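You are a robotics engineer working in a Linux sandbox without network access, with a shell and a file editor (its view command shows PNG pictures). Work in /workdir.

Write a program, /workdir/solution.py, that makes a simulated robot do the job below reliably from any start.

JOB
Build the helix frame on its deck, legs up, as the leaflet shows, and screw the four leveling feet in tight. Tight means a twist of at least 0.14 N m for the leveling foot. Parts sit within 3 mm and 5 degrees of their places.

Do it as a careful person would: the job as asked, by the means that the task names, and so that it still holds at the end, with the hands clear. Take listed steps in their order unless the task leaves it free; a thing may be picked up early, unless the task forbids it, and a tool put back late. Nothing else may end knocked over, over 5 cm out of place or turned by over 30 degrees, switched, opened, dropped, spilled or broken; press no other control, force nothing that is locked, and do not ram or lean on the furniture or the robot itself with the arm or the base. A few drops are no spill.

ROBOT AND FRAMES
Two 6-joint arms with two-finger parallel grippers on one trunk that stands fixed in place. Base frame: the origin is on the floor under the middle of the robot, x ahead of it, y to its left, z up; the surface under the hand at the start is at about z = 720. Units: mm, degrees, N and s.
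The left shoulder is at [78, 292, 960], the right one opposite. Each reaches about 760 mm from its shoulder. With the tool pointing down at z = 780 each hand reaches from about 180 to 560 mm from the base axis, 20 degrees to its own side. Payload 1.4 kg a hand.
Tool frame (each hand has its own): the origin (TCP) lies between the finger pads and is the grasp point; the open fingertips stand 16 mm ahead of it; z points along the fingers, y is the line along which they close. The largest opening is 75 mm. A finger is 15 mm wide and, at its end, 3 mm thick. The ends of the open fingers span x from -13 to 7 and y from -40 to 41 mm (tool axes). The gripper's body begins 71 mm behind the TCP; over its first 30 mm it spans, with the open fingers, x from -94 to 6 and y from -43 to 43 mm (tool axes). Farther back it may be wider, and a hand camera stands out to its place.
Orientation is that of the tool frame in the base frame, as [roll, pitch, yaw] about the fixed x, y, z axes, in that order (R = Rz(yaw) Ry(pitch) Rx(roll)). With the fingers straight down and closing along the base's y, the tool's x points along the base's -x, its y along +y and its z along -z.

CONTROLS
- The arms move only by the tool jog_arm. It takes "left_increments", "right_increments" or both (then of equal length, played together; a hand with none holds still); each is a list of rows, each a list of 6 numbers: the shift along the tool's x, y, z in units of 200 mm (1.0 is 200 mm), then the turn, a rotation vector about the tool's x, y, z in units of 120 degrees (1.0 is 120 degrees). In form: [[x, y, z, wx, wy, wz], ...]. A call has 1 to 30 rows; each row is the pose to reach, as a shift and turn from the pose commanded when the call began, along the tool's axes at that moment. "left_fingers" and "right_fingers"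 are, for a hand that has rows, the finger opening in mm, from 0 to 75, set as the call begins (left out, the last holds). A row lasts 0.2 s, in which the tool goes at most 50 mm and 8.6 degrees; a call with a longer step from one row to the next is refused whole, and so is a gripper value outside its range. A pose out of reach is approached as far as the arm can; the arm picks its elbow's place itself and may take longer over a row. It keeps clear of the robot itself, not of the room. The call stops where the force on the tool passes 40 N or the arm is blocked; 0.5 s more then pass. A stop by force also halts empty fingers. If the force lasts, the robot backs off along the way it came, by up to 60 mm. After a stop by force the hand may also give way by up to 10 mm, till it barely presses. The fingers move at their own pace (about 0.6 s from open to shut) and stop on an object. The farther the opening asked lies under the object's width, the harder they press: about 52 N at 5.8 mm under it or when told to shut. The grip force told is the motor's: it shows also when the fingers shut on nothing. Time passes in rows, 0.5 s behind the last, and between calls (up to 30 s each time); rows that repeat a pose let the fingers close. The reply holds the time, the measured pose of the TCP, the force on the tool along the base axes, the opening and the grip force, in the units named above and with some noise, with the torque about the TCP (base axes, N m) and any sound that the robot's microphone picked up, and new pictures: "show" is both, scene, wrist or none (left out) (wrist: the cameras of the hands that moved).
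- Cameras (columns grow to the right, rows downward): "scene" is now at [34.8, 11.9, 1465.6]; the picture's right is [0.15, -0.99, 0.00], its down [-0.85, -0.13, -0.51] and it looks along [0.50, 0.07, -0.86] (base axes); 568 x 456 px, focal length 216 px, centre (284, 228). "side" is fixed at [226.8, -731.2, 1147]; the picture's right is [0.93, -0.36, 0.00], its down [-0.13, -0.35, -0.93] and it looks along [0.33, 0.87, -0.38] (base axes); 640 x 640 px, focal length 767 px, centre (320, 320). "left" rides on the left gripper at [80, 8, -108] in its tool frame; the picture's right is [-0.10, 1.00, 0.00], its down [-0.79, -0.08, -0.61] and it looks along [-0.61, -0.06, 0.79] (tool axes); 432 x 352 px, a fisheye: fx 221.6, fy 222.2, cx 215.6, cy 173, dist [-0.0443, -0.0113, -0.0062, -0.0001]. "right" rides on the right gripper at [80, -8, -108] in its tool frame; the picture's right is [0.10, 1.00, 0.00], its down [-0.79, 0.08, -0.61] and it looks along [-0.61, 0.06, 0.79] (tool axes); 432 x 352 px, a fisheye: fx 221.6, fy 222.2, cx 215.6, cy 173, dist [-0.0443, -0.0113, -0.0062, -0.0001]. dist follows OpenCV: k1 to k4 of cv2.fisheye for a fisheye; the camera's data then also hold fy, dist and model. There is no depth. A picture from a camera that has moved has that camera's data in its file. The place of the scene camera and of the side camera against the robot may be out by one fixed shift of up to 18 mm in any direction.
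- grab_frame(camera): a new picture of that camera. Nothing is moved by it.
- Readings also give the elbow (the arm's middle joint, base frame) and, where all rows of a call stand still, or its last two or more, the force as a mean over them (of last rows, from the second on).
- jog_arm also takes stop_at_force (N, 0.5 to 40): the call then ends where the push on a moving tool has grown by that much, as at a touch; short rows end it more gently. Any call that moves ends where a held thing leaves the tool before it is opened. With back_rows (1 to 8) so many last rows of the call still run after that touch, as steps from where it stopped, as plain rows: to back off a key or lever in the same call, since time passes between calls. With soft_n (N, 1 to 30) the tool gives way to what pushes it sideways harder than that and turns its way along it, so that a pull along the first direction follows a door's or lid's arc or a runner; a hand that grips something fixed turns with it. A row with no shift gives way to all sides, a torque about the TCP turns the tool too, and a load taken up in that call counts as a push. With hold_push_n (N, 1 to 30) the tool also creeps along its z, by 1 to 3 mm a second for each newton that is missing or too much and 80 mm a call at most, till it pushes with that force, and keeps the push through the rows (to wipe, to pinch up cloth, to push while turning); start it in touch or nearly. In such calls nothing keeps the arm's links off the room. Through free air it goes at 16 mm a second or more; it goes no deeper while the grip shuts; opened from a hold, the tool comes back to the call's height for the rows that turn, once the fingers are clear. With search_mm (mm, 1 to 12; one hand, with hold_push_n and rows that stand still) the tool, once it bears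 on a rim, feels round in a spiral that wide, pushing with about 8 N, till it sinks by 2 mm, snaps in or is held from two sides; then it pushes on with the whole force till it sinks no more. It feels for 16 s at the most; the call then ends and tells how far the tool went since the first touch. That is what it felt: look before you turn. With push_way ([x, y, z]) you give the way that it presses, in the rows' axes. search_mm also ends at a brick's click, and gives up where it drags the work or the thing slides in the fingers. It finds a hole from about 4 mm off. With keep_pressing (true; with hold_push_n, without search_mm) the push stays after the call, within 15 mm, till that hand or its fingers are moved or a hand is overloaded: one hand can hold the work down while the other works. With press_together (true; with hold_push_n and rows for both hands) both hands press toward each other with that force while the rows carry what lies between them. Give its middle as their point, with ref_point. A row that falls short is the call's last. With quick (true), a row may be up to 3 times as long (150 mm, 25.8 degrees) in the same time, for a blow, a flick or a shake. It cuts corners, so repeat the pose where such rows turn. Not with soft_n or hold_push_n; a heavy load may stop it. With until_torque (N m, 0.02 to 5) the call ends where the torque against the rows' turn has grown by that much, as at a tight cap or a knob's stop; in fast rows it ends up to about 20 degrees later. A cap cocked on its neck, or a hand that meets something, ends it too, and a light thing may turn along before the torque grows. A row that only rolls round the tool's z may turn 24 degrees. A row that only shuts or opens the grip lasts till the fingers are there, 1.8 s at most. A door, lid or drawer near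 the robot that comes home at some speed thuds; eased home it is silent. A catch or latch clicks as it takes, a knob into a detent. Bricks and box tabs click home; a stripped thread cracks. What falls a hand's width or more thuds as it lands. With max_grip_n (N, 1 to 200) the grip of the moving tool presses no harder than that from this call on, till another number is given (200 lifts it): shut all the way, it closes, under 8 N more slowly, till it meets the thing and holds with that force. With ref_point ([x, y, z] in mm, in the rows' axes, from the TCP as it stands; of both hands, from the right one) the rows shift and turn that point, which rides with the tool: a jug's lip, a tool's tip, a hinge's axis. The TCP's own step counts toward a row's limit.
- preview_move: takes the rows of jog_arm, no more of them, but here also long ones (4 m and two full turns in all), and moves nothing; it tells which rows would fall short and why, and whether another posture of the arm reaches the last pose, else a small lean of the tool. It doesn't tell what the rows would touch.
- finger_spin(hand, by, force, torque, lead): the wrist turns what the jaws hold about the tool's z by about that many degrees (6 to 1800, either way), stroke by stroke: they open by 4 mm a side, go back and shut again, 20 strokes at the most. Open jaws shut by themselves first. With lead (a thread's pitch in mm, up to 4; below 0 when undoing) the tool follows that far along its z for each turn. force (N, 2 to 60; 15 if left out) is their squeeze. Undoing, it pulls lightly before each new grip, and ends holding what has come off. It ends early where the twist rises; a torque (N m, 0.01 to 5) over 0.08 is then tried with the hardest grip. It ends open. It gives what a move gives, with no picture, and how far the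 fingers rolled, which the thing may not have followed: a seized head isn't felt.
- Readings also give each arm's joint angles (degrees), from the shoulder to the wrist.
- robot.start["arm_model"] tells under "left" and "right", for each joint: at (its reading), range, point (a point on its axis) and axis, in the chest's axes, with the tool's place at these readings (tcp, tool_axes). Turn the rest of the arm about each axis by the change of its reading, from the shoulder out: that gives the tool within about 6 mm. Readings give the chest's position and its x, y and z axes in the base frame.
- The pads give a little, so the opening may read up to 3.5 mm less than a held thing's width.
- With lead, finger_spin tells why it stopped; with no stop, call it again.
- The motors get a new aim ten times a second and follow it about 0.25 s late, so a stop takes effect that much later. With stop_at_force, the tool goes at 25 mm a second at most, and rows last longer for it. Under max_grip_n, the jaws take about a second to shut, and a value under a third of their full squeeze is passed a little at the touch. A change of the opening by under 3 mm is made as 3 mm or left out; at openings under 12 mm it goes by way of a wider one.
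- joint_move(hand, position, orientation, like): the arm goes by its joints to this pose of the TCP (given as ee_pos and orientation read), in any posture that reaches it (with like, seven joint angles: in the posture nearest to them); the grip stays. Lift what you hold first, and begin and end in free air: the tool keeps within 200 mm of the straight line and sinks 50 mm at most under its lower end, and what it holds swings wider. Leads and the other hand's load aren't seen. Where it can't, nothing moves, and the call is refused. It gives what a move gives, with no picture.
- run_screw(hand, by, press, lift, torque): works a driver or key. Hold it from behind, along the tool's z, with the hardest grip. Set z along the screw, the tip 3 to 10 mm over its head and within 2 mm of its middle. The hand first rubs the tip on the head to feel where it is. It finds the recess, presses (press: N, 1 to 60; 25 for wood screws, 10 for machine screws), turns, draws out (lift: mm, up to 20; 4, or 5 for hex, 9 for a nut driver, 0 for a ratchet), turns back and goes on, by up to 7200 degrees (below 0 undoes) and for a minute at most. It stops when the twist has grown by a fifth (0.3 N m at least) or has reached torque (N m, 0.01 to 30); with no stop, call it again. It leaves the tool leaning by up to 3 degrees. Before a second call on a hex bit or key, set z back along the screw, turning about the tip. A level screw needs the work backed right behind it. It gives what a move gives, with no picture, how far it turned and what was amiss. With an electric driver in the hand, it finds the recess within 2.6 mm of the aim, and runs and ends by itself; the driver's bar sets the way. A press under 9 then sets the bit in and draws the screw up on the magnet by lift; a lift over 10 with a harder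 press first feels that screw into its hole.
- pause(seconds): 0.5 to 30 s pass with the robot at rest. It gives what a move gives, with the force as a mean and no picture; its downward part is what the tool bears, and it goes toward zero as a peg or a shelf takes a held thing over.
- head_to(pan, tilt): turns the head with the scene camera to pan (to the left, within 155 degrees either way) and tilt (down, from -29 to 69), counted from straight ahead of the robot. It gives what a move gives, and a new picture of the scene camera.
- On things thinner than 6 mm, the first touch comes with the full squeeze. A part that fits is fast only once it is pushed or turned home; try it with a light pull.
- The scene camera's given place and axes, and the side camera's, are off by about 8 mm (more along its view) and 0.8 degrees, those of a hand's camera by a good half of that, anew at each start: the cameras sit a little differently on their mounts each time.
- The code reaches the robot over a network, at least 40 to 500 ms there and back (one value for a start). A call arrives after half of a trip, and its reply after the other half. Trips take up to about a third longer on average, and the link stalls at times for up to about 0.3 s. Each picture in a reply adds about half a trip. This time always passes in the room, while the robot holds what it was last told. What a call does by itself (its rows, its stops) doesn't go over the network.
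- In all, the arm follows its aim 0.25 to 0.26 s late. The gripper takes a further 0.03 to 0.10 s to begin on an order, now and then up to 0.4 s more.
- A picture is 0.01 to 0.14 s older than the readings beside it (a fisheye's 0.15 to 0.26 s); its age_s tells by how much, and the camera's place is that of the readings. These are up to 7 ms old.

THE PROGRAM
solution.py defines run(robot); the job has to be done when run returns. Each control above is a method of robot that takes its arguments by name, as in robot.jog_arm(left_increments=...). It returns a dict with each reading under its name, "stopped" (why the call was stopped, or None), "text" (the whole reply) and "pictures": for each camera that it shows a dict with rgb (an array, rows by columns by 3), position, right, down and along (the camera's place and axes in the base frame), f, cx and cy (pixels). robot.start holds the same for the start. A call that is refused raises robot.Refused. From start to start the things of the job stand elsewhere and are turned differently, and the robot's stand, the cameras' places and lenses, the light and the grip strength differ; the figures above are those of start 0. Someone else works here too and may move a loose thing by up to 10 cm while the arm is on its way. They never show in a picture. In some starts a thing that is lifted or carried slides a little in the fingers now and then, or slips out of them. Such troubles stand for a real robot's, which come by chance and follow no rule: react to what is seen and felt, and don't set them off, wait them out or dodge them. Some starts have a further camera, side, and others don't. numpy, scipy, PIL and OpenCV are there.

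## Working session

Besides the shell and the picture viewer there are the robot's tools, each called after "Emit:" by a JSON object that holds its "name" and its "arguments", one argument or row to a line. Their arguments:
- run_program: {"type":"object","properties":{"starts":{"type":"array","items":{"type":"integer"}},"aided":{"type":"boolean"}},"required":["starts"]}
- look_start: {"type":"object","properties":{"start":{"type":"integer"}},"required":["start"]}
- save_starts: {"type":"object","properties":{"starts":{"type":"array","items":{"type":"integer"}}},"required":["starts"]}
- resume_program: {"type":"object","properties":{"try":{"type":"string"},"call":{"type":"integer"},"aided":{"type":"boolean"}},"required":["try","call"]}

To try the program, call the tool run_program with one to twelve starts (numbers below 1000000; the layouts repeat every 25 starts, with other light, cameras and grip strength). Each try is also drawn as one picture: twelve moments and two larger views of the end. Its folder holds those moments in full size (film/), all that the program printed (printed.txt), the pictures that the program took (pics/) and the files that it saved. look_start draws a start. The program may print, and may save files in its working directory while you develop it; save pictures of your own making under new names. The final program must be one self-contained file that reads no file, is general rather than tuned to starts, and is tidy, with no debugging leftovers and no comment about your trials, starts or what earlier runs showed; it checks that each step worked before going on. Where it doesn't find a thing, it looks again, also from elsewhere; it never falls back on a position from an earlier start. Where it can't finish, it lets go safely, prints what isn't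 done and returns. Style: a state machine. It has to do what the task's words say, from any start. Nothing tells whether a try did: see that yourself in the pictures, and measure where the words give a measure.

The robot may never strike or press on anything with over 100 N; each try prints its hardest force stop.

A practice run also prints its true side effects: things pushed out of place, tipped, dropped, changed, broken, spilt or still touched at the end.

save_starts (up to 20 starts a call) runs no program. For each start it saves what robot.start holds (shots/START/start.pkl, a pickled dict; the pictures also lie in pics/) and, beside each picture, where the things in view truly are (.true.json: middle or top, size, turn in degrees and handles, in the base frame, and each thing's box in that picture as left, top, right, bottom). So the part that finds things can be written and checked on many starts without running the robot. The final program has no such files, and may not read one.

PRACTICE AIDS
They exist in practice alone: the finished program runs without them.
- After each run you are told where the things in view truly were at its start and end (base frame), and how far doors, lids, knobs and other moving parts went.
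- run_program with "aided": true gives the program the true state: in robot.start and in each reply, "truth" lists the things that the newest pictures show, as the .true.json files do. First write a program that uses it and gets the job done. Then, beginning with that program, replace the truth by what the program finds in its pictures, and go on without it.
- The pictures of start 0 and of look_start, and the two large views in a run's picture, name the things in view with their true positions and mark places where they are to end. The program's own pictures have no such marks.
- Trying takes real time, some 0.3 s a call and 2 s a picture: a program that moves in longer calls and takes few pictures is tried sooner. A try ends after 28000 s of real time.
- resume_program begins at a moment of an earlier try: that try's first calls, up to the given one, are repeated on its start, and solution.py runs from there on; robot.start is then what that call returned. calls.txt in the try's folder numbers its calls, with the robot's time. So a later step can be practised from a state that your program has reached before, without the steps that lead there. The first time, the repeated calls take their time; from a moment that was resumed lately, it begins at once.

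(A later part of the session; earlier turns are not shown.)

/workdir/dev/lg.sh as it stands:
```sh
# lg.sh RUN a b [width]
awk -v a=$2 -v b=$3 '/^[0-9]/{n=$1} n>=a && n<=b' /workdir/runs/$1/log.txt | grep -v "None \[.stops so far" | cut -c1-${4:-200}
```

```bash
cd /workdir/dev; for d in ../runs/024_start*; do [ $d = ../runs/024_start190 ] && continue; echo $d; grep -E "PRINT|  ! |DROP|EXC" $d/log.txt | grep -v "stops so far" | grep -v "in place" | cut -c1-200; done; cat src/70_screw.py
```

```text
../runs/024_start180
42 PRINT the deck is not where it was
566   ! jog_arm stopped in row 2 (right hand): the held thing left the tool; the commanded pose is now the measured one ['stopped in row 2 (right hand): the held thing left the tool; the commanded pos
568 PRINT the fingers are off the foot
583 PRINT the fingers are off the foot
707 PRINT the frame is built and its feet are tight
../runs/024_start182
74 PRINT the long joist lies otherwise in the fingers than thought
595 PRINT the frame is built and its feet are tight
../runs/024_start183
585 PRINT the frame is built and its feet are tight
../runs/024_start185
602 PRINT the frame is built and its feet are tight
../runs/024_start192
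101 PRINT the long joist didn't go home
254 PRINT the leg lies otherwise in the fingers than thought
628 PRINT the frame is built and its feet are tight
../runs/024_start194
178 PRINT the cross joist didn't go home
182 PRINT the cross joist lies otherwise in the fingers than thought
596 PRINT the frame is built and its feet are tight
../runs/024_start195
68 PRINT the long joist didn't go home
187 PRINT the cross joist lies otherwise in the fingers than thought
191 PRINT the cross joist lies otherwise in the fingers than thought
700 PRINT the frame is built and its feet are tight
../runs/024_start197
596 PRINT the frame is built and its feet are tight
../runs/024_start199
514 PRINT the fingers missed the foot
592 PRINT the frame is built and its feet are tight
../runs/024_start201
363 PRINT the foot lies otherwise in the fingers than thought
661 PRINT the frame is built and its feet are tight
../runs/024_start203
614 PRINT the frame is built and its feet are tight
# ---------------------------------------------------------------- turning a foot

TURNS = 1440.0  # degrees that a foot takes to run down its thread


class Turner:
    """Turns the foot in a leg about its own axis with one hand; yaws falls clockwise over one stroke."""

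    def __init__(self, arm, foot, leg, tilt, yaws):
        self.arm, self.foot, self.leg, self.tilt, self.yaws = arm, foot, leg, tilt, yaws
        self.yaw, self.idling = yaws[0], [0.05]

    @property
    def top(self):
        return self.arm.world.pose(self.leg)[:3, 3]

    @property
    def grips(self):
        return abs(self.arm.opening - 2 * HEAD_RADIUS + 1.5) < 3.5 and not self.arm.reply["stopped"]

    @property
    def twist(self):
        return self.arm.torque(self.top)

    @property
    def strain(self):
        """The twist, in N m, beyond what the wrist and the thread take while the foot runs freely."""
        return self.twist - np.median(self.idling)

    def tool(self, rise=0.0, yaw=None):
        height = HEAD / 2 + THREAD * max(0.0, 1 - self.foot.turned / TURNS) + 0.085 * self.tilt + rise
        return shift(*self.top + height * EZ) @ head_grasp(self.yaw if yaw is None else yaw, self.tilt, 3.5)

    def sweep(self, yaw, rise):
        yaws, self.yaw = np.linspace(self.yaw, yaw, 3 + int(abs(yaw - self.yaw) / 16)), yaw
        return self.arm.led([self.tool(rise, step) for step in yaws])[1:]

    def go_back(self, yaw):
        """Swings the open fingers to a yaw, and takes a picture there."""
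        aims = self.sweep(yaw, 3)
        self.arm.play(aims + self.arm.shaken([self.tool()] * 9, [*np.linspace(1.5, 0.6, 8), 0]), show=True, quick=True)

    def turn(self, by):
        self.foot.turned += by
        aims = self.sweep(self.yaw - by, -2)
        self.arm.play(aims if by > 5 else aims[-1:], quick=True)

    def release(self):
        self.arm.play(self.arm.shaken([shift(z=1.5) @ self.arm.tool] * 3, [1, 1, 0]), fingers=50)
```

```bash
cd /workdir/dev; sh lg.sh 024_start180 548 600 200 | grep -v "fit_known"; sh lg.sh 024_start180 36 50 200
```

```text
548   torque 0.09 1388 lag6 0.7 F [-5.0 -3.3 1.3] 28.1
549   torque 0.11 1400 lag6 0.6 F [-2.9 -2.1 -0.1] 28.1
550   torque 0.12 1412 lag6 0.8 F [-4.6 -4.0 0.5] 28.1
551   torque 0.11 1424 lag6 0.8 F [-3.5 -3.5 0.7] 28.1
553 look r   ok 0.81/784 inn [-0.9 -0.3 0.7 -0.2 0.1 -0.1] | leg 0.50/22 d[0.2 0.1 -0.0 0.0 -0.1 0.0] T est-true [-0.1 0.6 0.0] z779 tilt 0/0
556   torque 0.13 1436 lag6 0.6 F [5.9 2.0 -0.4] 28.5
557   torque 0.17 1448 lag6 1.1 F [3.4 0.6 0.4] 28.5
558   torque 0.24 1460 lag6 1.4 F [3.8 0.6 0.3] 28.1
559   torque 0.22 1472 lag6 1.1 F [1.8 -0.3 1.0] 28.1
560   torque 0.19 1484 lag6 1.5 F [2.7 0.3 0.7] 28.1
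561   torque 0.14 1496 lag6 1.1 F [-3.3 -2.3 0.9] 28.1
562   torque 0.15 1508 lag6 1.1 F [-5.3 -3.5 1.3] 28.1
563   torque 0.21 1520 lag6 1.1 F [-1.4 -1.2 0.4] 27.8
564   torque 0.16 1532 lag6 1.6 F [-1.7 -0.8 1.8] 27.8
565   torque 0.22 1544 lag6 1.3 F [-6.7 -5.7 0.5] 27.0
566   ! jog_arm stopped in row 2 (right hand): the held thing left the tool; the commanded pose is now the measured one ['stopped in row 2 (right hand): the held thing left the tool; the commanded pos
568 PRINT the fingers are off the foot
568 == choose t=1595 cpu=102 tries=1.75 
568 == study t=1595 cpu=102 tries=2.0 
571 look r  W ok 0.92/748 inn [1.4 0.1 -1.1 -0.3 -0.0 0.1]
572 look r  W ok 0.87/771 inn [0.3 -0.3 0.2 -0.1 0.0 -0.0]
573 look r  W ok 0.91/545 inn [-1.2 -1.3 -0.8 -0.3 0.1 -0.0]
573   moved foot [-0.8 0.9 -5.6 0.0 0.0 0.0] T est-true [0.1 -0.1 -0.8] z830 tilt 0/0
573   examine foot True [533.7 -28.3 840.8]
573 == choose t=1606 cpu=104 tries=2.0 
573 == screw t=1606 cpu=104 tries=2.25 
  stroke right 36 [95.] [-35.]
574 look r   ok 0.87/984 inn [-0.0 1.8 0.4 -0.1 0.0 -0.1] | leg 0.62/16 d[0.2 0.1 0.0 0.0 -0.1 0.0] T est-true [0.2 -0.3 0.0] z779 tilt 0/0
576 look r   ok 0.82/823 inn [-0.3 0.9 0.0 -0.1 0.1 -0.0] | leg 0.43/19 d[0.1 0.0 0.0 0.0 -0.0 0.0] T est-true [0.3 -0.3 0.0] z779 tilt 0/0
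579   torque 0.20 1566 lag6 0.8 F [5.5 1.8 2.2] 27.4
580   torque 0.13 1578 lag6 0.6 F [5.2 1.2 0.1] 27.0
583 PRINT the fingers are off the foot
583 == choose t=1634 cpu=104 tries=3.25 
583 == study t=1634 cpu=104 tries=3.5 
584 look r  W ok 0.92/722 inn [-1.4 0.4 -0.7 -0.4 -0.2 -0.6]
585 look r  W ok 0.92/1063 inn [-1.1 1.7 -1.0 -0.1 0.1 -0.3]
586 look r  W ok 0.84/479 inn [1.9 0.8 -1.7 0.2 0.2 0.2]
586   moved foot [0.3 0.1 -5.5 0.0 0.0 0.0] T est-true [-0.6 1.0 -0.7] z830 tilt 0/0
586   examine foot True [533.3 -28.0 840.8]
586 == choose t=1648 cpu=106 tries=3.5 
586 == screw t=1648 cpu=106 tries=3.75 
  stroke right 36 [95.] [-35.]
587 look r   ok 0.86/987 inn [-0.1 0.7 0.7 -0.1 0.1 0.0] | leg 0.57/14 d[-0.3 -0.2 -0.0 -0.0 0.1 -0.0] T est-true [-1.2 0.4 0.0] z779 tilt 0/0
589 look r   ok 0.81/810 inn [-0.4 0.9 -0.7 -0.0 0.1 0.1] | leg 0.40/19 d[0.0 0.0 0.0 -0.0 -0.0 0.0] T est-true [-1.2 0.5 0.0] z779 tilt 0/0
592   torque 0.23 1602 lag6 1.0 F [6.2 1.3 1.5] 27.8
593   torque 0.23 1614 lag6 1.1 F [4.4 -0.4 0.8] 27.8
594   torque 0.17 1626 lag6 1.0 F [2.7 -0.1 1.1] 27.8
595   torque 0.10 1638 lag6 0.6 F [-1.3 -1.4 1.5] 27.4
596   torque 0.14 1650 lag6 1.1 F [4.4 1.5 1.2] 27.4
597   torque 0.18 1662 lag6 0.9 F [-2.6 -1.3 1.0] 27.4
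598   torque 0.17 1674 lag6 1.0 F [-3.4 -3.8 0.9] 27.4
599   torque 0.13 1686 lag6 1.2 F [-3.4 -2.2 0.5] 27.4
600   torque 0.20 1698 lag6 1.1 F [-4.8 -4.0 1.1] 27.8
36 look l   ok 0.78/612 inn [0.5 -0.2 -1.9 -0.1 0.1 -0.0] | long joist 0.96/78 d[-0.1 -0.1 -0.0 0.0 -0.0 -0.0] T est-true [-99.1 1.5 0.5] z751 tilt 0/0
38   clasp True 8.1 err [-0.2 -0.6 0.9 -0.1 0.1 0.1]
39 == choose t=120 cpu=16 tries=0.25 
39 == carry_on t=120 cpu=16 tries=0.5 long joist left seat 1 stop 1 passed False score 21.0
39 == bring t=120 cpu=16 tries=0.5 
42 look r  W UNSOUND 0.47/346 inn [0.0 0.0 0.0 0.0 0.0 0.0]
42 look l   UNSOUND 0.29/123 inn [0.0 0.0 0.0 0.0 0.0 0.0] | long joist 0.74/36 d[0.0 0.0 0.0 0.0 0.0 0.0] T est-true [-103.1 -5.7 0.7] z820 tilt 1/1 vs [8]
42 PRINT the deck is not where it was
42 == survey t=132 cpu=17 tries=1.5 
  locate deck 1.00
  locate joist rack 0.98
  locate leg rack 0.77
45 look s   ok 0.91/867 inn [0.5 -0.8 0.9 0.0 0.0 -0.0]
46 look l  W ok 0.99/914 inn [1.7 -2.2 0.4 -0.2 -0.1 0.1]
47 look l  W ok 0.98/851 inn [0.9 0.6 0.8 0.2 0.1 0.0]
49 look r  W ok 0.99/695 inn [-0.9 1.1 -0.3 0.0 0.5 0.1]
49 == draw_deck t=156 cpu=23 tries=1.5 
  pull 318.0 [446.1 90.9] 89.4 [-23.1 0.0 0.0]
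49 == choose t=156 cpu=23 tries=1.5 
49 == carry_on t=156 cpu=23 tries=1.75 long joist left seat 1 stop 1 passed False score 21.0
49 == bring t=156 cpu=23 tries=1.75 
```

```bash
cd /workdir/dev; sh lg.sh 024_start192 84 108 200;  sh lg.sh 024_start194 158 183 200; sh lg.sh 024_start195 50 74 200
```

```text
85 look l +  ok 0.84/350 inn [-0.0 -0.1 -0.5 -0.0 -0.1 0.1] | long joist 0.85/79 d[0.2 0.2 -1.4 0.0 0.0 -0.2] T est-true [-0.1 -0.7 4.5] z748 tilt 0/0
86   misfit [0.1 -0.2 5.1 0.1 0.2 5.3] F [-1.7 1.7 0.0]
88   misfit [0.2 0.2 4.9 0.2 0.7 5.5] F [-1.4 1.9 2.0]
89   misfit [-0.2 0.0 5.0 -0.2 0.5 5.3] F [-1.0 2.3 0.8]
91 look l +  ok 0.83/343 inn [-1.3 0.1 -0.5 -0.1 -0.0 -0.0] | long joist 0.85/83 d[0.2 0.0 -0.8 0.0 0.3 0.1] T est-true [-0.1 0.4 4.0] z750 tilt 0/0
92   misfit [-1.0 -0.1 4.8 -1.0 0.2 6.3] F [-1.1 -0.2 1.1]
94   misfit [-0.5 -0.3 4.6 -0.5 -0.2 6.5] F [-0.7 -0.4 1.9]
95   misfit [-0.2 -0.1 4.8 -0.2 0.2 5.1] F [-1.0 -0.3 2.1]
97 look l +  ok 0.82/342 inn [-1.1 -0.5 -1.0 -0.0 -0.1 0.2] | long joist 0.87/84 d[0.3 0.0 -0.7 0.0 0.2 -0.0] T est-true [0.1 -0.6 3.4] z752 tilt 1/0
98   misfit [-0.2 -0.8 4.9 -0.2 -0.8 7.1] F [-0.6 0.4 1.7]
100 look l +  ok 0.85/343 inn [-0.7 0.6 -0.1 -0.1 -0.0 -0.0] | long joist 0.88/81 d[0.2 -0.1 -0.4 -0.0 0.4 0.0] T est-true [0.1 -1.7 2.9] z748 tilt 1/1
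100   misfit [-0.8 -0.3 4.7 -0.8 -0.2 6.2] F [-0.6 0.4 1.7]
101 PRINT the long joist didn't go home
101 == choose t=292 cpu=23 tries=1.5 
101 == carry_on t=292 cpu=23 tries=1.75 long joist left seat 2 stop 2 passed False score 9.0
101 == bring t=292 cpu=23 tries=1.75 
104 look r  W ok 0.87/471 inn [-1.0 0.3 0.4 0.1 0.0 -0.1]
105 look l +  ok 0.91/458 inn [-0.5 0.3 -1.1 0.1 -0.3 0.2] | long joist 0.61/82 d[-0.3 0.1 -0.2 0.0 0.2 0.0] T est-true [1.1 -0.7 2.4] z811 tilt 1/1 vs [85]
105 == seat t=301 cpu=24 tries=1.75 
108 look l +  ok 0.88/405 inn [0.3 -0.5 -0.9 0.0 -0.2 0.0] | long joist 0.62/97 d[-0.2 0.0 -0.2 -0.0 -0.3 0.0] T est-true [0.6 -0.9 2.7] z783 tilt 0/0
108   misfit [2.3 3.7 40.4 2.3 3.4 40.1] F [-0.2 0.6 -0.5]
158 look l   ok 0.65/491 inn [2.1 -0.9 -0.2 -0.1 -0.1 -0.6]
158   misfit [24.0 1.2 58.2 15.6 1.3 57.0] F [1.3 2.5 4.4]
159   misfit [24.3 1.1 55.8 15.6 1.3 55.2] F [2.4 2.4 9.5]
160   misfit [19.7 7.2 44.5 12.5 7.4 40.3] F [-4.0 3.4 1.8]
162 look l +  ok 0.75/579 inn [6.8 -3.0 -1.8 -0.4 -0.1 -2.1] | cross joist 0.21/54 d[0.0 0.0 0.0 0.0 0.0 0.0] T est-true [-4.0 -1.2 15.7] z779 tilt 3/4
163   misfit [20.1 7.0 38.9 12.2 7.3 31.6] F [-3.2 4.7 0.2]
165   misfit [17.6 7.3 39.5 10.1 7.6 31.9] F [1.1 2.7 0.8]
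166   misfit [17.3 7.9 38.0 11.1 8.0 32.5] F [-2.5 4.6 2.3]
168 look l +  ok 0.79/595 inn [8.2 -4.6 -0.9 -0.3 -0.2 -2.0] | cross joist 0.22/55 d[0.0 0.0 0.0 0.0 0.0 0.0] T est-true [-2.6 -0.4 15.2] z774 tilt 3/4
169   misfit [20.7 5.4 38.3 11.6 5.7 32.0] F [-3.7 4.3 -0.2]
171   misfit [19.2 6.4 39.2 11.2 6.7 32.0] F [0.5 2.7 1.9]
172   misfit [18.1 7.5 38.4 10.7 7.7 33.2] F [2.5 0.4 1.9]
174 look l +  ok 0.79/598 inn [7.2 -3.2 -0.9 -0.4 -0.2 -1.6] | cross joist 0.22/57 d[0.0 0.0 0.0 0.0 0.0 0.0] T est-true [-2.6 -1.6 15.3] z774 tilt 3/3
175   misfit [20.9 5.0 39.2 13.3 5.3 32.4] F [-2.3 2.8 1.4]
177 look l +  ok 0.83/617 inn [4.7 -3.8 1.2 0.3 -0.0 -1.2] | cross joist 0.18/44 d[0.0 0.0 0.0 0.0 0.0 0.0] T est-true [-0.9 -2.0 16.6] z769 tilt 3/4
177   misfit [26.8 1.9 40.6 14.8 2.4 32.7] F [-2.3 2.8 1.4]
178 PRINT the cross joist didn't go home
178 == choose t=534 cpu=38 tries=1.5 
178 == carry_on t=534 cpu=38 tries=1.75 cross joist left seat 2 stop 2 passed False score 9.0
178 == bring t=534 cpu=38 tries=1.75 
181 look r  W ok 0.83/578 inn [-0.6 0.5 0.8 -0.2 0.2 -0.7]
182 look l + W ok 0.93/771 inn [0.3 -0.9 -0.2 0.1 -0.1 0.1] | cross joist 0.68/183 d[1.3 0.0 -16.2 0.0 -2.6 -0.1] T est-true [0.6 -0.1 0.5] z795 tilt 2/2 vs [41]
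182 PRINT the cross joist lies otherwise in the fingers than thought
182 == choose t=544 cpu=40 tries=2.75 
182 == carry_on t=544 cpu=40 tries=3.0 cross joist left seat 2 stop 2 passed False score 9.0
182 == bring t=544 cpu=40 tries=3.0 
50   misfit [-1.4 0.1 6.5 -1.4 0.4 5.0] F [-4.8 -0.6 0.6]
52 look r +  ok 0.99/281 inn [1.0 -0.5 -1.4 0.1 -0.1 -0.1] | long joist 0.61/143 d[1.3 -0.2 -0.0 0.0 -1.1 0.1] T est-true [-1.7 -1.1 -0.0] z757 tilt 1/1
53   misfit [-0.7 3.0 8.4 -0.8 3.4 7.1] F [-0.3 -0.3 0.2]
55   misfit [0.3 -0.4 4.5 0.3 -0.2 3.8] F [3.9 0.4 -0.9]
56   misfit [0.2 4.3 7.7 0.2 4.3 7.0] F [-4.8 -0.2 0.9]
58 look r +  ok 0.99/287 inn [-0.7 0.3 -0.1 0.2 0.0 0.0] | long joist 0.81/128 d[-0.9 -0.1 0.9 0.0 -0.4 0.1] T est-true [-0.1 -1.4 0.1] z761 tilt 0/0
59   misfit [-0.2 -0.6 5.3 -0.2 -0.7 4.4] F [1.7 0.4 -1.3]
61   misfit [0.9 1.1 9.9 0.9 1.6 8.9] F [-5.1 -0.8 0.1]
62   misfit [-1.8 4.7 9.9 -1.8 5.0 8.8] F [3.4 -0.1 0.5]
64 look r +  ok 0.98/280 inn [0.1 0.9 -0.2 0.1 -0.0 0.2] | long joist 0.64/155 d[0.2 0.1 -1.6 0.0 -0.3 -0.1] T est-true [0.5 -1.2 0.7] z755 tilt 0/0
65   misfit [2.2 -0.5 10.1 2.2 0.3 9.1] F [1.3 -0.4 -1.0]
67 look r +  ok 0.99/280 inn [0.2 0.0 0.3 -0.0 0.0 0.0] | long joist 0.68/165 d[0.1 0.0 -0.4 0.0 -0.0 -0.0] T est-true [0.5 -0.4 0.0] z755 tilt 1/1
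67   misfit [2.4 -0.5 10.0 2.4 0.3 9.0] F [1.3 -0.4 -1.0]
68 PRINT the long joist didn't go home
68 == choose t=224 cpu=18 tries=2.0 
68 == carry_on t=224 cpu=18 tries=2.25 long joist right seat 2 stop 2 passed False score -5.6
68 == bring t=224 cpu=18 tries=2.25 
71 look l  W ok 0.77/480 inn [-1.0 0.4 -1.7 0.3 0.2 -0.1]
72 look r +  ok 0.97/361 inn [0.9 0.4 -0.1 0.1 -0.0 0.1] | long joist 0.79/140 d[-0.1 0.0 -0.3 0.0 0.2 0.0] T est-true [1.2 -0.5 -0.0] z820 tilt 1/1
72 == seat t=233 cpu=19 tries=2.25 
74 look r +  ok 0.94/310 inn [-0.5 -1.0 -0.2 0.0 0.0 0.1] | long joist 0.67/171 d[-0.2 -0.0 0.4 0.0 0.1 0.1] T est-true [0.3 -0.3 1.1] z788 tilt 0/0
74   misfit [-0.6 2.1 43.5 -0.6 2.3 43.7] F [-3.4 -1.1 -0.7]
```

```bash
cd /workdir/dev; wc -l src/*.py; cat src/90_job.py
```

```text
   122 src/10_geom.py
   114 src/20_shape.py
   144 src/25_parts.py
   254 src/30_view.py
    95 src/40_kin.py
   272 src/50_world.py
    70 src/55_survey.py
   139 src/60_arm.py
    36 src/62_relief.py
   157 src/63_feet.py
    74 src/64_wood.py
   409 src/65_plan.py
    49 src/70_screw.py
   742 src/90_job.py
  2677 total
# ---------------------------------------------------------------- the job

IN_BERTH = {"long joist": (3, 0.6, 0.3, 0.5, 0.1, 0.3), "cross joist": (3, 0.6, 0.3, 0.5, 0.1, 0.3),
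            "leg": (1.5, 1.5, 0.3, 1, 1, 1.5)}
IN_SEAT = {"long joist": (0.3, 0.3, 0.2, 0.3, 0.1, 0.1), "cross joist": (0.3, 0.3, 0.2, 0.3, 0.1, 0.1),
           "leg": (0.8, 0.8, 0.3, 0.6, 0.6, 1)}
ASTRAY = (3, 3, 6, 2, 2, 2)
ASKEW = (4.0, 30.0)  # the widest doubt of a foot's place and axis
HOME = {"long joist": 3.5, "cross joist": 8, "leg": 12, "foot": 2.6}  # the height over its seat below which a part is in
BEARINGS = {"long joist": [(-60, 0, -47), (60, 0, -47)], "cross joist": [(-105, 0, -40), (105, 0, -40)],
            "leg": [(0, 0, -LEG_HEIGHT)], "foot": [(0, 0, -HEAD / 2 - STUD)]}
PROBES = np.array([(x, y, 0) for x in np.arange(-5, 5.1, 0.5) for y in np.arange(-5, 5.1, 0.5)])
PATIENCE = 18  # setbacks with one part after which the job is given up


def ledges(name, seat):
    """The heights over its seat at which a part may catch on its way down, with the offset that gets it past each."""
    outward = np.sign(KINDS[name].seats[seat][:3, 3]) * (1, 1, 0)
    if name == "long joist":
        return [(32, 3.5 * outward)] * bool(outward.any()) + [(7, 0 * outward)]
    if name == "cross joist":
        return [(40, 0.7 * outward), (32, 0.7 * outward), (20, 0 * outward)]
    if name == "leg":
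        return [(40, -2.5 * outward), (32, 1.0 * outward)]
    return [(7, 0 * outward)]


def change(before, after):
    """The greater of the shift in mm and the turn in degrees between two poses."""
    return max(map(norm, gap(before, after).reshape(2, 3)))


class Setback(Exception):
    """Something went wrong; the job goes on with the given state."""

    def __init__(self, trouble, state):
        super().__init__(trouble)
        self.state = state


class Job:
    """A state machine: each state is a method that returns the next one, or raises a Setback."""

    def __init__(self, robot):
        self.robot, self.world = robot, World(robot.start)
        self.planner = Planner(self.world)
        self.arms = {hand: Arm(robot, self.world, hand) for hand in HANDS}
        self.part = self.route = self.turner = None
        self.eyes = []  # the hands whose cameras are on the work
        self.blanks = []  # spots at which something only looked like a missing part
        self.tries = self.pulls = 0
        self.world.items = [
            Item("deck", DECK, "deck", np.eye(4)), Item("rack", JOIST_RACK, "joist rack", np.eye(4)),
            Item("rack", LEG_RACK, "leg rack", np.eye(4)), *(Item("leg", LEG, "leg rack", berth) for berth in LEG_BERTHS),
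            *(Item(name, KINDS[name].shape, "joist rack", berth) for name, berth in JOIST_BERTHS),
            *(Item("foot", FOOT, "leg rack", shift(0, 60, 15), lost=True) for _ in POCKETS)]

    def run(self):
        state, ends, rng = self.begin, iter((self.give_up, self.give_up, self.finish)), np.random.default_rng(0)
        while state:
            try:
                state = state()
            except Exception as trouble:
                print(trouble)
                self.tries += 1
                self.planner.whim = rng.normal(size=3) * min(self.tries - 1, 5)
                state = getattr(trouble, "state", self.recover) if self.tries < PATIENCE else next(ends, self.report)

    # ------------------------------------------------------------ moving and holding

    def travel(self, hand, goal, opening=None, show=False):
        arm = self.arms[hand]
        stops = [stop + arm.droop for stop in self.planner.way(hand, goal, opening or arm.opening)[0]]
        stopped = arm.play([*np.repeat(stops, 2, axis=0), stops[-1]], fingers=opening, show=show)["stopped"]
        self.check_grip(hand)
        if stopped or abs(arm.aim - arm.angles).max() > 7:
            arm.jump(arm.angles)
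            raise Setback(f"the {hand} arm was held up on its way", self.recover)
        if not arm.sure:
            arm.jump(stops[-1])

    def park(self, hand, *rivals):
        """Takes a hand aside, to where it leaves room for the other hand, also at the poses rivals."""
        goal = self.planner.haven(hand, [self.world.tool(other(hand)), *rivals])
        if change(self.arms[hand].tool, goal) > 30:
            self.travel(hand, goal)

    def approach(self, hand, goal, opening=None):
        self.park(other(hand), goal)
        self.travel(hand, goal, opening, True)
        self.eyes = [hand]

    def clasp(self, hand, grasp):
        """Shuts the fingers on the part, and tells whether they hold it."""
        arm, part, kind = self.arms[hand], self.part, KINDS[self.part.kind]
        arm.grip(0, max_grip_n=45 if part.kind == "foot" else 200)
        if not (-3.5 < arm.opening - kind.widths[grasp] < 2.5 if kind.widths[grasp] else arm.opening > 5):
            return False
        self.world.attach(part, hand)
        off = inv(kind.grasps[grasp]) @ inv(part.pose)
        part.pose = inv(kind.grasps[grasp] @ twist(np.r_[off[:3, 3], rotvec(off[:3, :3])] * (1, 0, 1, 0, 1, 0)))
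        part.seat, part.width, part.failures = None, arm.opening, collections.Counter()
        return True

    def check_grip(self, hand):
        part = self.world.held(hand)
        if part and abs(self.arms[hand].opening - part.width) > 3.5:
            self.lose(part)
            raise Setback(f"the {part.kind} has slipped out of the fingers", self.recover)

    def leave(self, part):
        """Notes that a part now lies loose where it is thought to be."""
        place = self.world.pose(part)
        self.world.attach(part, min(BASES, key=lambda base: norm(gap(self.world.frame(base), place)[:3])))
        part.seat, part.shunned, part.failures = None, 0.0, collections.Counter()

    def lose(self, part):
        self.leave(part)
        part.lost, part.searches, part.astray, part.shape = True, 0, True, part.shape.astray

    def put(self, pose):
        """Lowers the held part to a pose, lets go and draws back."""
        part = self.part
        arm = self.arms[part.parent]
        arm.settle(pose @ inv(part.pose), 4)
        arm.grip(part.width + 14)
        self.leave(part)
        arm.slide(shift(z=KINDS[part.kind].lift) @ arm.tool)

    def leg_in(self, seat):
        return next(leg for leg in self.world.parts("leg") if leg.seat == seat)

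    def seat_pose(self, part, place):
        """Where a part is to be, in the deck's frame."""
        pose = KINDS[part.kind].places[place] @ part.like
        if part.kind == "foot":
            pose[:2, 3] = self.leg_in(place).pose[:2, 3]
        return pose

    def misfit(self, part, seat):
        """How far the points on which a part bears are from their places, along the deck's axes."""
        pose = inv(self.world.frame("deck")) @ self.world.pose(part)
        return carry(pose, BEARINGS[part.kind]) - carry(self.seat_pose(part, seat), BEARINGS[part.kind])

    def is_seated(self, part):
        return part.seat is not None and (part.kind == "foot" or abs(self.misfit(part, part.seat)).max() < 4)

    # ------------------------------------------------------------ looking

    def view(self, camera):
        pictures = (self.arms[camera].reply.pop("pictures", None) if camera in HANDS else None) or {}
        return self.world.view({"pictures": pictures} if camera in pictures else self.robot.grab_frame(camera=camera), camera)

    def look(self, hands, free=None, wide=False):
        """Fits what these hands' cameras show; failing that, more widely and in new pictures."""
        fit, arm = self.world.measure([self.view(hand) for hand in hands], free, wide), self.arms[hands[0]]
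        if not fit.sound:
            arm.play([arm.aim], show=True)
            fit = self.world.measure([self.view(hand) for hand in hands], free, True)
        return self.world.accept(fit)

    def look_at(self, point, far, views=(), hand=None):
        """Looks at a point from another side than these views do."""
        hand = hand or HANDS[int(point[1] < 60)]
        earlier = lengthen(np.array([-EZ, *(view.pose[:3, 3] - point for view in views)]))

        def favour(sights):
            return 0.25 * np.degrees(np.arccos((sights @ earlier.T).max(1).clip(0.77, 1)))

        self.park(other(hand))
        goal = self.planner.vantage(hand, *self.planner.outlooks(hand, point, far, favour, [self.world.tool(other(hand))]))
        self.approach(hand, self.arms[hand].tool if goal is None else goal, None if self.world.held(hand) else 75)
        return self.look([hand], wide=True)

    def watch(self):
        """Has the free hand look from the side at the part that the other is about to lower."""
        hand = other(self.part.parent)
        goal = self.planner.vantage(hand, *self.planner.side_views(self.part, self.world.tool(self.part.parent)))
        if goal is not None:
            self.travel(hand, goal, 75, True)
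            self.eyes += [hand] * bool(self.look([hand], wide=True).sound)

    def refit(self, part, tight, loose, starts=()):
        """Looks at a part, and takes it to be off by more than tight only where that fits clearly better."""
        world, views, before = self.world, [self.view(hand) for hand in self.eyes], part.pose
        fit = world.measure(views, {part: tight})
        for count, part.pose in enumerate([before, *starts]):
            if not fit.sound or fit.share[part] < 0.6 or count == 0 and len(views) > 1:
                rival = world.measure(views, {part: loose}, True)
                if rival.sound and (not fit.sound or rival.amount[part] > 1.04 * fit.amount[part] + 4):
                    fit = rival
        part.pose = before
        return world.accept(fit)

    def move(self, part, pose):
        """Gives a part a new pose. A foot keeps its turn about its own axis, and is noted if it stands in a leg."""
        world = self.world
        if part.kind == "foot" and part.parent not in HANDS:
            offs = carry(inv(world.frame("deck")), pose[:3, 3]) - np.array(KINDS["foot"].seats)[:, :3, 3] + 2.5 * EZ
            part.seat = next((seat for seat in world.free_seats("foot") if abs(offs[seat]).max() < 7 and pose[2, 2] > 0.9), None)
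            if part.seat is not None:
                part.parent, part.target, part.pose = "deck", part.seat, shift(z=offs[part.seat, 2] - 2.5) @ self.seat_pose(part, part.seat)
                return
        if part.kind == "foot":
            pose = rigid(aligned(world.pose(part), pose[:3, 2])[:3, :3], pose[:3, 3])
        part.pose = inv(world.frame(part.parent)) @ pose

    def refit_foot(self, foot, views, *doubts):
        """Fits a foot with each of these doubts of place and axis, and tells whether it is there."""
        best, bar, pinched = None, 0.55, self.world.frame(foot.parent)[:3, 1] * (foot.parent == views[0].camera)
        for spread, swing in doubts:
            pose, score = fit_known_foot(views, self.world.pose(foot), spread, swing, pinched * (swing < 20))
            best, bar = pose if score > bar else best, max(bar, score + 0.1)
        if best is not None:
            self.move(foot, best)
        return best is not None

    def sight(self, part):
        """Looks at a part that stands or lies free, and tells whether it is still there."""
        if part.kind == "foot":
            fit = self.look(self.eyes)
        else:
            fit = self.refit(part, (IN_BERTH if part.seat is None else IN_SEAT)[part.kind], ASTRAY)
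        if not fit.sound:
            raise Setback("things are not where they were", self.survey)
        if part.kind == "foot":
            return self.refit_foot(part, fit.views, (1.0, 1.0), (2.5, 3.0 * len(fit.views)), *[ASKEW] * (part.seat is not None))
        return fit.share[part] > 0.45

    def check_hold(self, thorough):
        """Measures how the part lies in the fingers, the more widely the more thorough (0 to 2).

        Returns the fit, and whether the part was seen.
        """
        part = self.part
        if part.kind == "foot":
            fit = self.look(self.eyes, {self.leg_in(self.route.stop): IN_SEAT["leg"]})
            if thorough > 1:  # begin with the foot square between the pads
                part.pose = aligned(shift(y=-part.pose[1, 3]) @ part.pose, unit(part.pose[:3, 2] * (1, 0, 1)))
            doubts = (1.0, 2.5), (4.0, 12.0 if part.parent in self.eyes else 3.0), ASKEW
            return fit, self.refit_foot(part, fit.views, *doubts[:1 + thorough])
        across = abs(part.pose[1, :3])
        slid = np.r_[(0.4 if part.kind == "leg" else 1, 0.4, 0.8) * (1 - across), 0.5 * across]
        if thorough:
            fit = self.refit(part, 0.25 + slid, 0.25 + 8 * slid, [turn(y=pivot) @ part.pose for pivot in (12, -12, 25, -25)])
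        else:
            fit = self.look(self.eyes, {part: 0.25 + slid})
        return fit, fit.share[part] > 0.4

    def check_work(self, thorough):
        """Measures how the part lies in the fingers, and where the deck is."""
        if not self.check_hold(thorough)[0].sound:
            raise Setback("the deck is not where it was", self.survey)

    def merit(self, part, pose, views):
        """How well a part would fit these views if it had this pose."""
        own, part.pose = part.pose, pose
        fit = self.world.measure(views, {part: np.full(6, 0.5)})
        part.pose = own
        return fit.share[part] * fit.amount[part]

    def check_way_up(self):
        """Turns the held part over in the model if it fits the pictures clearly better so."""
        part, views = self.part, [self.view(hand) for hand in self.eyes]
        overturned, shape, part.shape = part.pose @ part.shape.overturn, part.shape, part.shape.astray
        if self.merit(part, overturned, views) > 1.05 * self.merit(part, part.pose, views) + 3:
            part.pose = overturned
        part.shape = shape

    def sweep(self, centre, radius):
        """Views that show each spot of the table round a point from several sides."""
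        relief, spots = self.planner.relief(), self.planner.table(20)
        spots = spots - relief.above(spots)[:, None] * EZ
        spots = spots[(np.linalg.norm((spots - centre)[:, :2], axis=1) < radius) & (spots[:, 2] < TABLE + 60) & (spots[:, 0] < 720)]
        nearness = np.exp(-distance.cdist(spots, spots, "sqeuclidean") / 2 / 70 ** 2)
        wanted, views = np.full(len(spots), 3), []
        while len(views) < radius / 40 and wanted.sum() > 0.15 * len(spots):
            at = (nearness @ wanted ** 2).argmax()
            views += self.look_at(spots[at] + 12 * EZ, 270, views).views
            view, eye = views[-1], views[-1].pose[:3, 3]
            seen = view.clear(view.pixels(spots), view.open) & relief.shows(eye, spots) & (np.linalg.norm(spots - eye, axis=1) < 380)
< truncated lines 298-452 >
... in known if part.target in seats
                 and (name != "foot" or part.parent in HANDS or world.pose(part)[2, 3] > TABLE + LEG_HEIGHT)]
        route = None
        if begun:
            route = self.planner.next_route(begun[:1], [begun[0].target])
        elif known and all(part.searches > (1 if name == "foot" else 3) for part in missing):
            route = self.planner.next_route(known, seats)
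        if route:
            self.route, self.part, route.part.target = route, route.part, route.seat
            return self.carry_on if route.part.parent in HANDS else self.take
        if any(part.searches < 5 for part in missing):
            self.part = missing[0]
            return self.search
        for part in known:
            part.sure = False
        self.tries += 4
        raise Setback(f"no {name} can be taken", self.survey)

    def take(self):
        world, route, part = self.world, self.route, self.part
        arm, kind = self.arms[route.hand], KINDS[part.kind]

        def goal():
            return world.pose(part) @ kind.grasps[route.grasp]

        planned = goal()
        self.approach(arm.hand, shift(z=kind.lift) @ planned, kind.openings[route.grasp])
        if not self.sight(part) or change(planned, goal()) > 9:
            raise self.miss(f"the {part.kind} lies otherwise than thought")
        arm.settle(goal(), show=True)
        self.look(self.eyes, {} if part.kind == "foot" else {part: np.array(IN_BERTH[part.kind]) / 2})
        off = norm(gap(arm.tool, goal())[:3])
        if off > 1.8 and arm.reach(goal(), 2.5, 2) > 4.5 or not self.clasp(arm.hand, route.grasp):
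            arm.grip(kind.openings[route.grasp])
            arm.slide(shift(z=kind.lift) @ arm.tool)
            raise self.miss(f"the fingers missed the {part.kind}")
        arm.slide(shift(z=kind.lift) @ arm.tool, 6)
        self.check_grip(arm.hand)
        return self.carry_on if route.stop is None else self.choose

    def miss(self, trouble):
        """The setback of a failed take: the part is to be looked at again, and taken in another way."""
        part, grasps = self.part, KINDS[self.part.kind].grasps
        unlike = np.linalg.norm((grasps - grasps[self.route.grasp]) * (2, 2, 2, 0.04), axis=(1, 2))
        part.sure, part.shunned = False, part.shunned + 6 * np.exp(-unlike ** 2 / 2)
        return Setback(trouble, self.choose)

    def carry_on(self):
        return self.lay_down if self.route.stop is None else self.hand_over if self.route.passed else self.bring

    def lay_down(self):
        """Lays the held part down in an open spot."""
        part, pose = self.part, self.planner.clearing(self.part)
        self.approach(part.parent, shift(z=KINDS[part.kind].lift) @ pose @ inv(part.pose))
        self.look(self.eyes)
        self.put(pose)
        part.sure, part.astray, part.shape = False, True, part.shape.astray
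        return self.choose

    def hand_over(self):
        """Passes the held part to the other hand."""
        world, part, kind = self.world, self.part, KINDS[self.part.kind]
        giver, taker = self.arms[part.parent], self.arms[other(part.parent)]
        meeting, grasp = self.planner.meeting(part, self.route.stop)
        part.failures[True] += 1
        if meeting is None:
            raise Setback(f"the {part.kind} can't be handed over", self.choose)

        def goal(back):
            return world.pose(part) @ kind.grasps[grasp] @ shift(z=-back)

        def break_off(trouble):
            taker.slide(taker.tool @ shift(z=-STAND_OFF - carry(inv(goal(0)), taker.tool[:3, 3])[2]))
            self.check_grip(giver.hand)
            return Setback(trouble, self.choose)

        self.park(taker.hand, meeting)
        self.travel(giver.hand, meeting)
        giver.settle(meeting)
        self.check_grip(giver.hand)
        planned, opening = goal(0), kind.openings[grasp] + 6
        self.travel(taker.hand, goal(STAND_OFF), opening, True)
        self.eyes = [taker.hand] + [giver.hand] * (part.kind != "foot")
        for back, doubt in ((28, 2.5), (0, 1.0)):
            world.loosen((taker.hand, "play"), doubt * np.array([1, 1, 1, 0.2, 0.2, 0.2]))
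            if not self.check_hold(1)[1] or change(planned, goal(0)) > 20 or world.room(taker.hand, goal(0)) < 0:
                raise break_off(f"the other hand doesn't see the {part.kind} where it should be")
            taker.reach(goal(back), 2.5, 2, show=back > 0)
        if not self.clasp(taker.hand, grasp):
            taker.grip(opening)
            raise break_off(f"the other hand missed the {part.kind}")
        giver.grip(giver.opening + PARTING + 1)
        giver.slide(giver.tool @ shift(z=-STAND_OFF))
        self.check_grip(taker.hand)
        self.park(giver.hand)
        return self.choose

    def bring(self):
        """Carries the part to just over its stop, and measures how it lies in the fingers."""
        part, kind, stop = self.part, KINDS[self.part.kind], self.route.stop
        part.astray, part.shape = False, kind.shape
        part.like, before = self.planner.like_turn(part, stop), part.pose
        self.approach(part.parent, self.over_seat(np.zeros(3), kind.lift))
        self.watch()
        self.check_work(2)
        if part.searches and part.kind != "foot":
            self.check_way_up()
        if change(before, part.pose) > 6:
            raise Setback(f"the {part.kind} lies otherwise in the fingers than thought", self.choose)
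        if stop < len(kind.seats):
            return self.seat
        self.put(shift(z=-1.5) @ self.world.frame("deck") @ self.seat_pose(part, stop))
        return self.choose

    def seat(self):
        """Lowers the part, feeling its way past each ledge on which it may catch."""
        part = self.part
        arm, steps = self.arms[part.parent], ledges(part.kind, self.route.stop)
        arm.reach(self.over_seat(steps[0][1], steps[0][0] + 10), 2.5, 2, show=True)
        self.check_work(0)
        home = all(self.pass_ledge(level, offset) for level, offset in steps)
        if home:
            self.shake(arm.line(self.over_seat(np.zeros(3), -6), 2.5))
        self.world.loosen("deck", (1.5, 1.5, 0.4))
        self.check_hold(part.kind == "foot")
        if home and self.height() < HOME[part.kind] or part.kind == "foot" and self.has_caught():
            return self.let_go
        arm.slide(shift(z=KINDS[part.kind].lift - self.height()) @ arm.tool, 4)
        self.check_grip(arm.hand)
        part.failures[False] += 1
        raise Setback(f"the {part.kind} didn't go home", self.choose)

    def has_caught(self):
        """Lifts the held foot a little. If its leg comes along, the foot is in it, and both are set down again."""
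        arm, leg = self.arms[self.part.parent], self.leg_in(self.route.stop)
        start = arm.tool
        arm.slide(shift(z=16) @ start, 4, show=True)
        rest, views = leg.pose, [self.view(hand) for hand in self.eyes]
        low, high = (self.merit(leg, pose, views) for pose in (rest, shift(z=gap(start, arm.tool)[2]) @ rest))
        if high > low + 3:
            self.shake(arm.line(shift(z=-4) @ start, 2.5))
        return high > low + 3

    def over_seat(self, offset, height, yaw=0.0):
        """The tool's pose at which the held part is this far beside and above its stop."""
        place = shift(*offset + height * EZ) @ self.seat_pose(self.part, self.route.stop) @ turn(z=yaw)
        return self.world.frame("deck") @ place @ inv(self.part.pose)

    def height(self):
        return self.misfit(self.part, self.route.stop)[:, 2].max()

    def shake(self, poses):
        arm = self.arms[self.part.parent]
        poses = poses + poses[-1:] * (len(poses) % 2)
        arm.play(arm.shaken(poses + poses[-1:], [1.6] * len(poses) + [0]))
        self.check_grip(arm.hand)

    def pass_ledge(self, level, offset):
        """Goes down past a ledge: straight, then rubbing in a spiral or hopping to where the opening is likeliest."""
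        part, seat = self.part, self.route.stop
        arm = self.arms[part.parent]
        if self.height() > level + 12:
            arm.reach(self.over_seat(offset, level + 9), 2.5, 2, show=True)
            self.look([arm.hand])
        if self.height() > level - 4:
            self.shake([self.over_seat(offset, h) for h in np.arange(min(self.height(), level + 5), level - 8.1, -1.1)])
        chances = np.exp(-(PROBES ** 2).sum(1) / 6)
        aim = bias = np.zeros(3)
        for attempt in range(8):
            top = self.height()
            if top < level - 3.5:
                return True
            if attempt % 3 == 0 and part.kind != "foot":
                turns = zip(np.linspace(2, 5, 23), np.arange(23) * 0.8 + attempt)
                self.shake([self.over_seat(offset + radius * np.array([math.cos(a), math.sin(a), 0]), top - 3.5, 0.6 * math.sin(2.3 * a))
                            for radius, a in turns] + [self.over_seat(offset, h) for h in np.linspace(top - 4, level - 8, 5)])
                continue
            landed = self.misfit(part, seat).mean(0) * (1, 1, 0) - offset
            chances = chances * (1 - 0.7 * np.exp(-((PROBES - landed) ** 2).sum(1) / 2.5))
            bias, aim = np.clip(bias + 0.3 * (aim - landed), -3, 3), PROBES[chances.argmax()]
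            arm.settle(self.over_seat(offset + aim + bias, top + 5), show=attempt % 3 == 1)
            if attempt % 3 == 1:
                self.world.loosen("deck", (1.5, 1.5, 0.4))
                self.check_work(0)
            self.shake([self.over_seat(offset + aim + bias, h) for h in np.arange(top + 4, level - 7.1, -1.1)])
        return self.height() < level - 3.5

    def let_go(self):
        """Opens the fingers, draws back and checks that the part stands in its seat."""
        part, kind, seat = self.part, KINDS[self.part.kind], self.route.stop
        arm = self.arms[part.parent]
        arm.relax()
        arm.grip(part.width + 16)
        self.leave(part)
        part.parent, part.pose, part.seat, part.sure = "deck", self.seat_pose(part, seat), seat, False
        arm.slide(shift(z=kind.lift) @ arm.tool, show=True)
        self.world.loosen("deck", (1, 1, 0.3))
        part.sure = self.sight(part) and self.is_seated(part)
        return self.choose

    def tick(self):
        part = self.part
        if part.kind.endswith("joist"):
            part.pose = self.seat_pose(part, part.seat)
        part.done, self.tries, self.planner.whim = True, 0, np.zeros(3)
        print(f"{part.kind} {part.seat + 1} is in place")
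        return self.choose

    # ------------------------------------------------------------ screwing

    def screw(self):
        """Brings a hand over a foot that stands in its leg."""
        foot = self.part
        foot.pose = self.seat_pose(foot, foot.seat)
        hand, tilt, yaws = self.planner.stroke(foot)
        if hand is None:
            raise Setback("no hand can turn the foot", self.survey)
        self.turner = Turner(self.arms[hand], foot, self.leg_in(foot.seat), tilt, yaws)
        self.approach(hand, self.turner.tool(40), 50)
        if not self.look(self.eyes, {self.turner.leg: IN_SEAT["leg"]}).sound:
            raise Setback("the deck is not where it was", self.survey)
        self.arms[hand].settle(self.turner.tool(6))
        return self.spin

    def regrip(self, yaw, force):
        turner, arm = self.turner, self.turner.arm
        turner.go_back(yaw)
        self.world.loosen("deck", (1, 1, 0.3))
        self.look(self.eyes, {turner.leg: np.array(IN_SEAT["leg"]) / 2})
        if norm(gap(arm.tool, turner.tool())[:3]) > 2:
            arm.reach(turner.tool(), 2.5, 3)
        arm.grip(0, max_grip_n=force)
        self.wind(0)

    def wind(self, by):
        turner = self.turner
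        if by:
            turner.turn(by)
        if not turner.grips:
            turner.release()
            turner.arm.slide(shift(z=45) @ turner.arm.tool)
            self.world.loosen("deck", (4, 4, 1))
            turner.foot.sure = False
            raise Setback("the fingers are off the foot", self.choose)

    def spin(self):
        """One stroke with a light grip, which slips when the foot is snug; near the thread's end in small steps."""
        turner, foot, snug = self.turner, self.part, False
        if foot.turned > 2.5 * TURNS:
            raise Setback("the foot doesn't get tight", self.give_up)
        self.regrip(turner.yaws[0], 15)
        while turner.yaw > turner.yaws[-1] + 6 and not snug:
            by = min(np.clip(TURNS - 100 - foot.turned, 12, 120), turner.yaw - turner.yaws[-1])
            self.wind(by)
            snug = turner.strain > 0.11 + 0.003 * turner.tilt
            turner.idling += [turner.twist] * bool(not snug and foot.turned < TURNS - 60)
        turner.release()
        return self.tighten if snug or foot.turned > TURNS + 60 else self.spin

    def tighten(self):
        """Turns on with a hard grip, in steps that the wrist's give takes up, till the twist is ample."""
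        turner, foot, felt = self.turner, self.part, 0.0
        self.regrip(turner.yaws[len(turner.yaws) // 4], 55)
        last, floor = max(turner.yaw - 40, turner.yaws[-1]), 0.15 + 0.002 * turner.tilt
        while turner.yaw > last and felt < 0.45:
            self.wind(2.5)
            felt = felt + turner.strain - floor if turner.strain > floor else 0.0
        turner.release()
        if felt < 0.45:
            return self.spin
        turner.arm.slide(shift(z=45) @ turner.arm.tool, show=True)
        foot.pose = shift(z=-THREAD) @ self.seat_pose(foot, foot.seat)
        self.world.loosen("deck", (3, 3, 1))
        if not (self.sight(foot) and foot.turned > TURNS - 150):
            if not self.examine(foot, self.world.pose(foot)):
                foot.sure = False
                raise Setback("the foot is not in its leg", self.choose)
            if self.misfit(foot, foot.seat)[0, 2] > 2.0 - THREAD:
                raise Setback("the foot is stiff, but not down", self.screw)
        return self.tick

    # ------------------------------------------------------------ mishaps and the end

    def recover(self):
        """Lifts the hands clear and looks everything over again."""
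        for hand, arm in self.arms.items():
            if arm.tool[2, 3] < 930:
                arm.slide(shift(z=50) @ arm.tool, fingers=None if self.world.held(hand) else max(arm.opening, 30))
        return self.survey

    def give_up(self):
        if any(self.world.held(hand) for hand in HANDS):
            self.lay_down()
        return self.finish

    def finish(self):
        for hand in HANDS:
            self.park(hand)
        return self.report

    def report(self):
        undone = ", ".join(f"{len(seats)} x {name}" for name in KINDS if (seats := self.world.free_seats(name)))
        print(f"not done: {undone}" if undone else "the frame is built and its feet are tight")


def run(robot):
    Job(robot).run()
```

```bash
cd /workdir/dev; cat src/70_screw.py
```

```text
# ---------------------------------------------------------------- turning a foot

TURNS = 1440.0  # degrees that a foot takes to run down its thread


class Turner:
    """Turns the foot in a leg about its own axis with one hand; yaws falls clockwise over one stroke."""

    def __init__(self, arm, foot, leg, tilt, yaws):
        self.arm, self.foot, self.leg, self.tilt, self.yaws = arm, foot, leg, tilt, yaws
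        self.yaw, self.idling = yaws[0], [0.05]

    @property
    def top(self):
        return self.arm.world.pose(self.leg)[:3, 3]

    @property
    def grips(self):
        return abs(self.arm.opening - 2 * HEAD_RADIUS + 1.5) < 3.5 and not self.arm.reply["stopped"]

    @property
    def twist(self):
        return self.arm.torque(self.top)

    @property
    def strain(self):
        """The twist, in N m, beyond what the wrist and the thread take while the foot runs freely."""
        return self.twist - np.median(self.idling)

    def tool(self, rise=0.0, yaw=None):
        height = HEAD / 2 + THREAD * max(0.0, 1 - self.foot.turned / TURNS) + 0.085 * self.tilt + rise
        return shift(*self.top + height * EZ) @ head_grasp(self.yaw if yaw is None else yaw, self.tilt, 3.5)

    def sweep(self, yaw, rise):
        yaws, self.yaw = np.linspace(self.yaw, yaw, 3 + int(abs(yaw - self.yaw) / 16)), yaw
        return self.arm.led([self.tool(rise, step) for step in yaws])[1:]

    def go_back(self, yaw):
        """Swings the open fingers to a yaw, and takes a picture there."""
        aims = self.sweep(yaw, 3)
        self.arm.play(aims + self.arm.shaken([self.tool()] * 9, [*np.linspace(1.5, 0.6, 8), 0]), show=True, quick=True)

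    def turn(self, by):
        self.foot.turned += by
        aims = self.sweep(self.yaw - by, -2)
        self.arm.play(aims if by > 5 else aims[-1:], quick=True)

    def release(self):
        self.arm.play(self.arm.shaken([shift(z=1.5) @ self.arm.tool] * 3, [1, 1, 0]), fingers=50)
```

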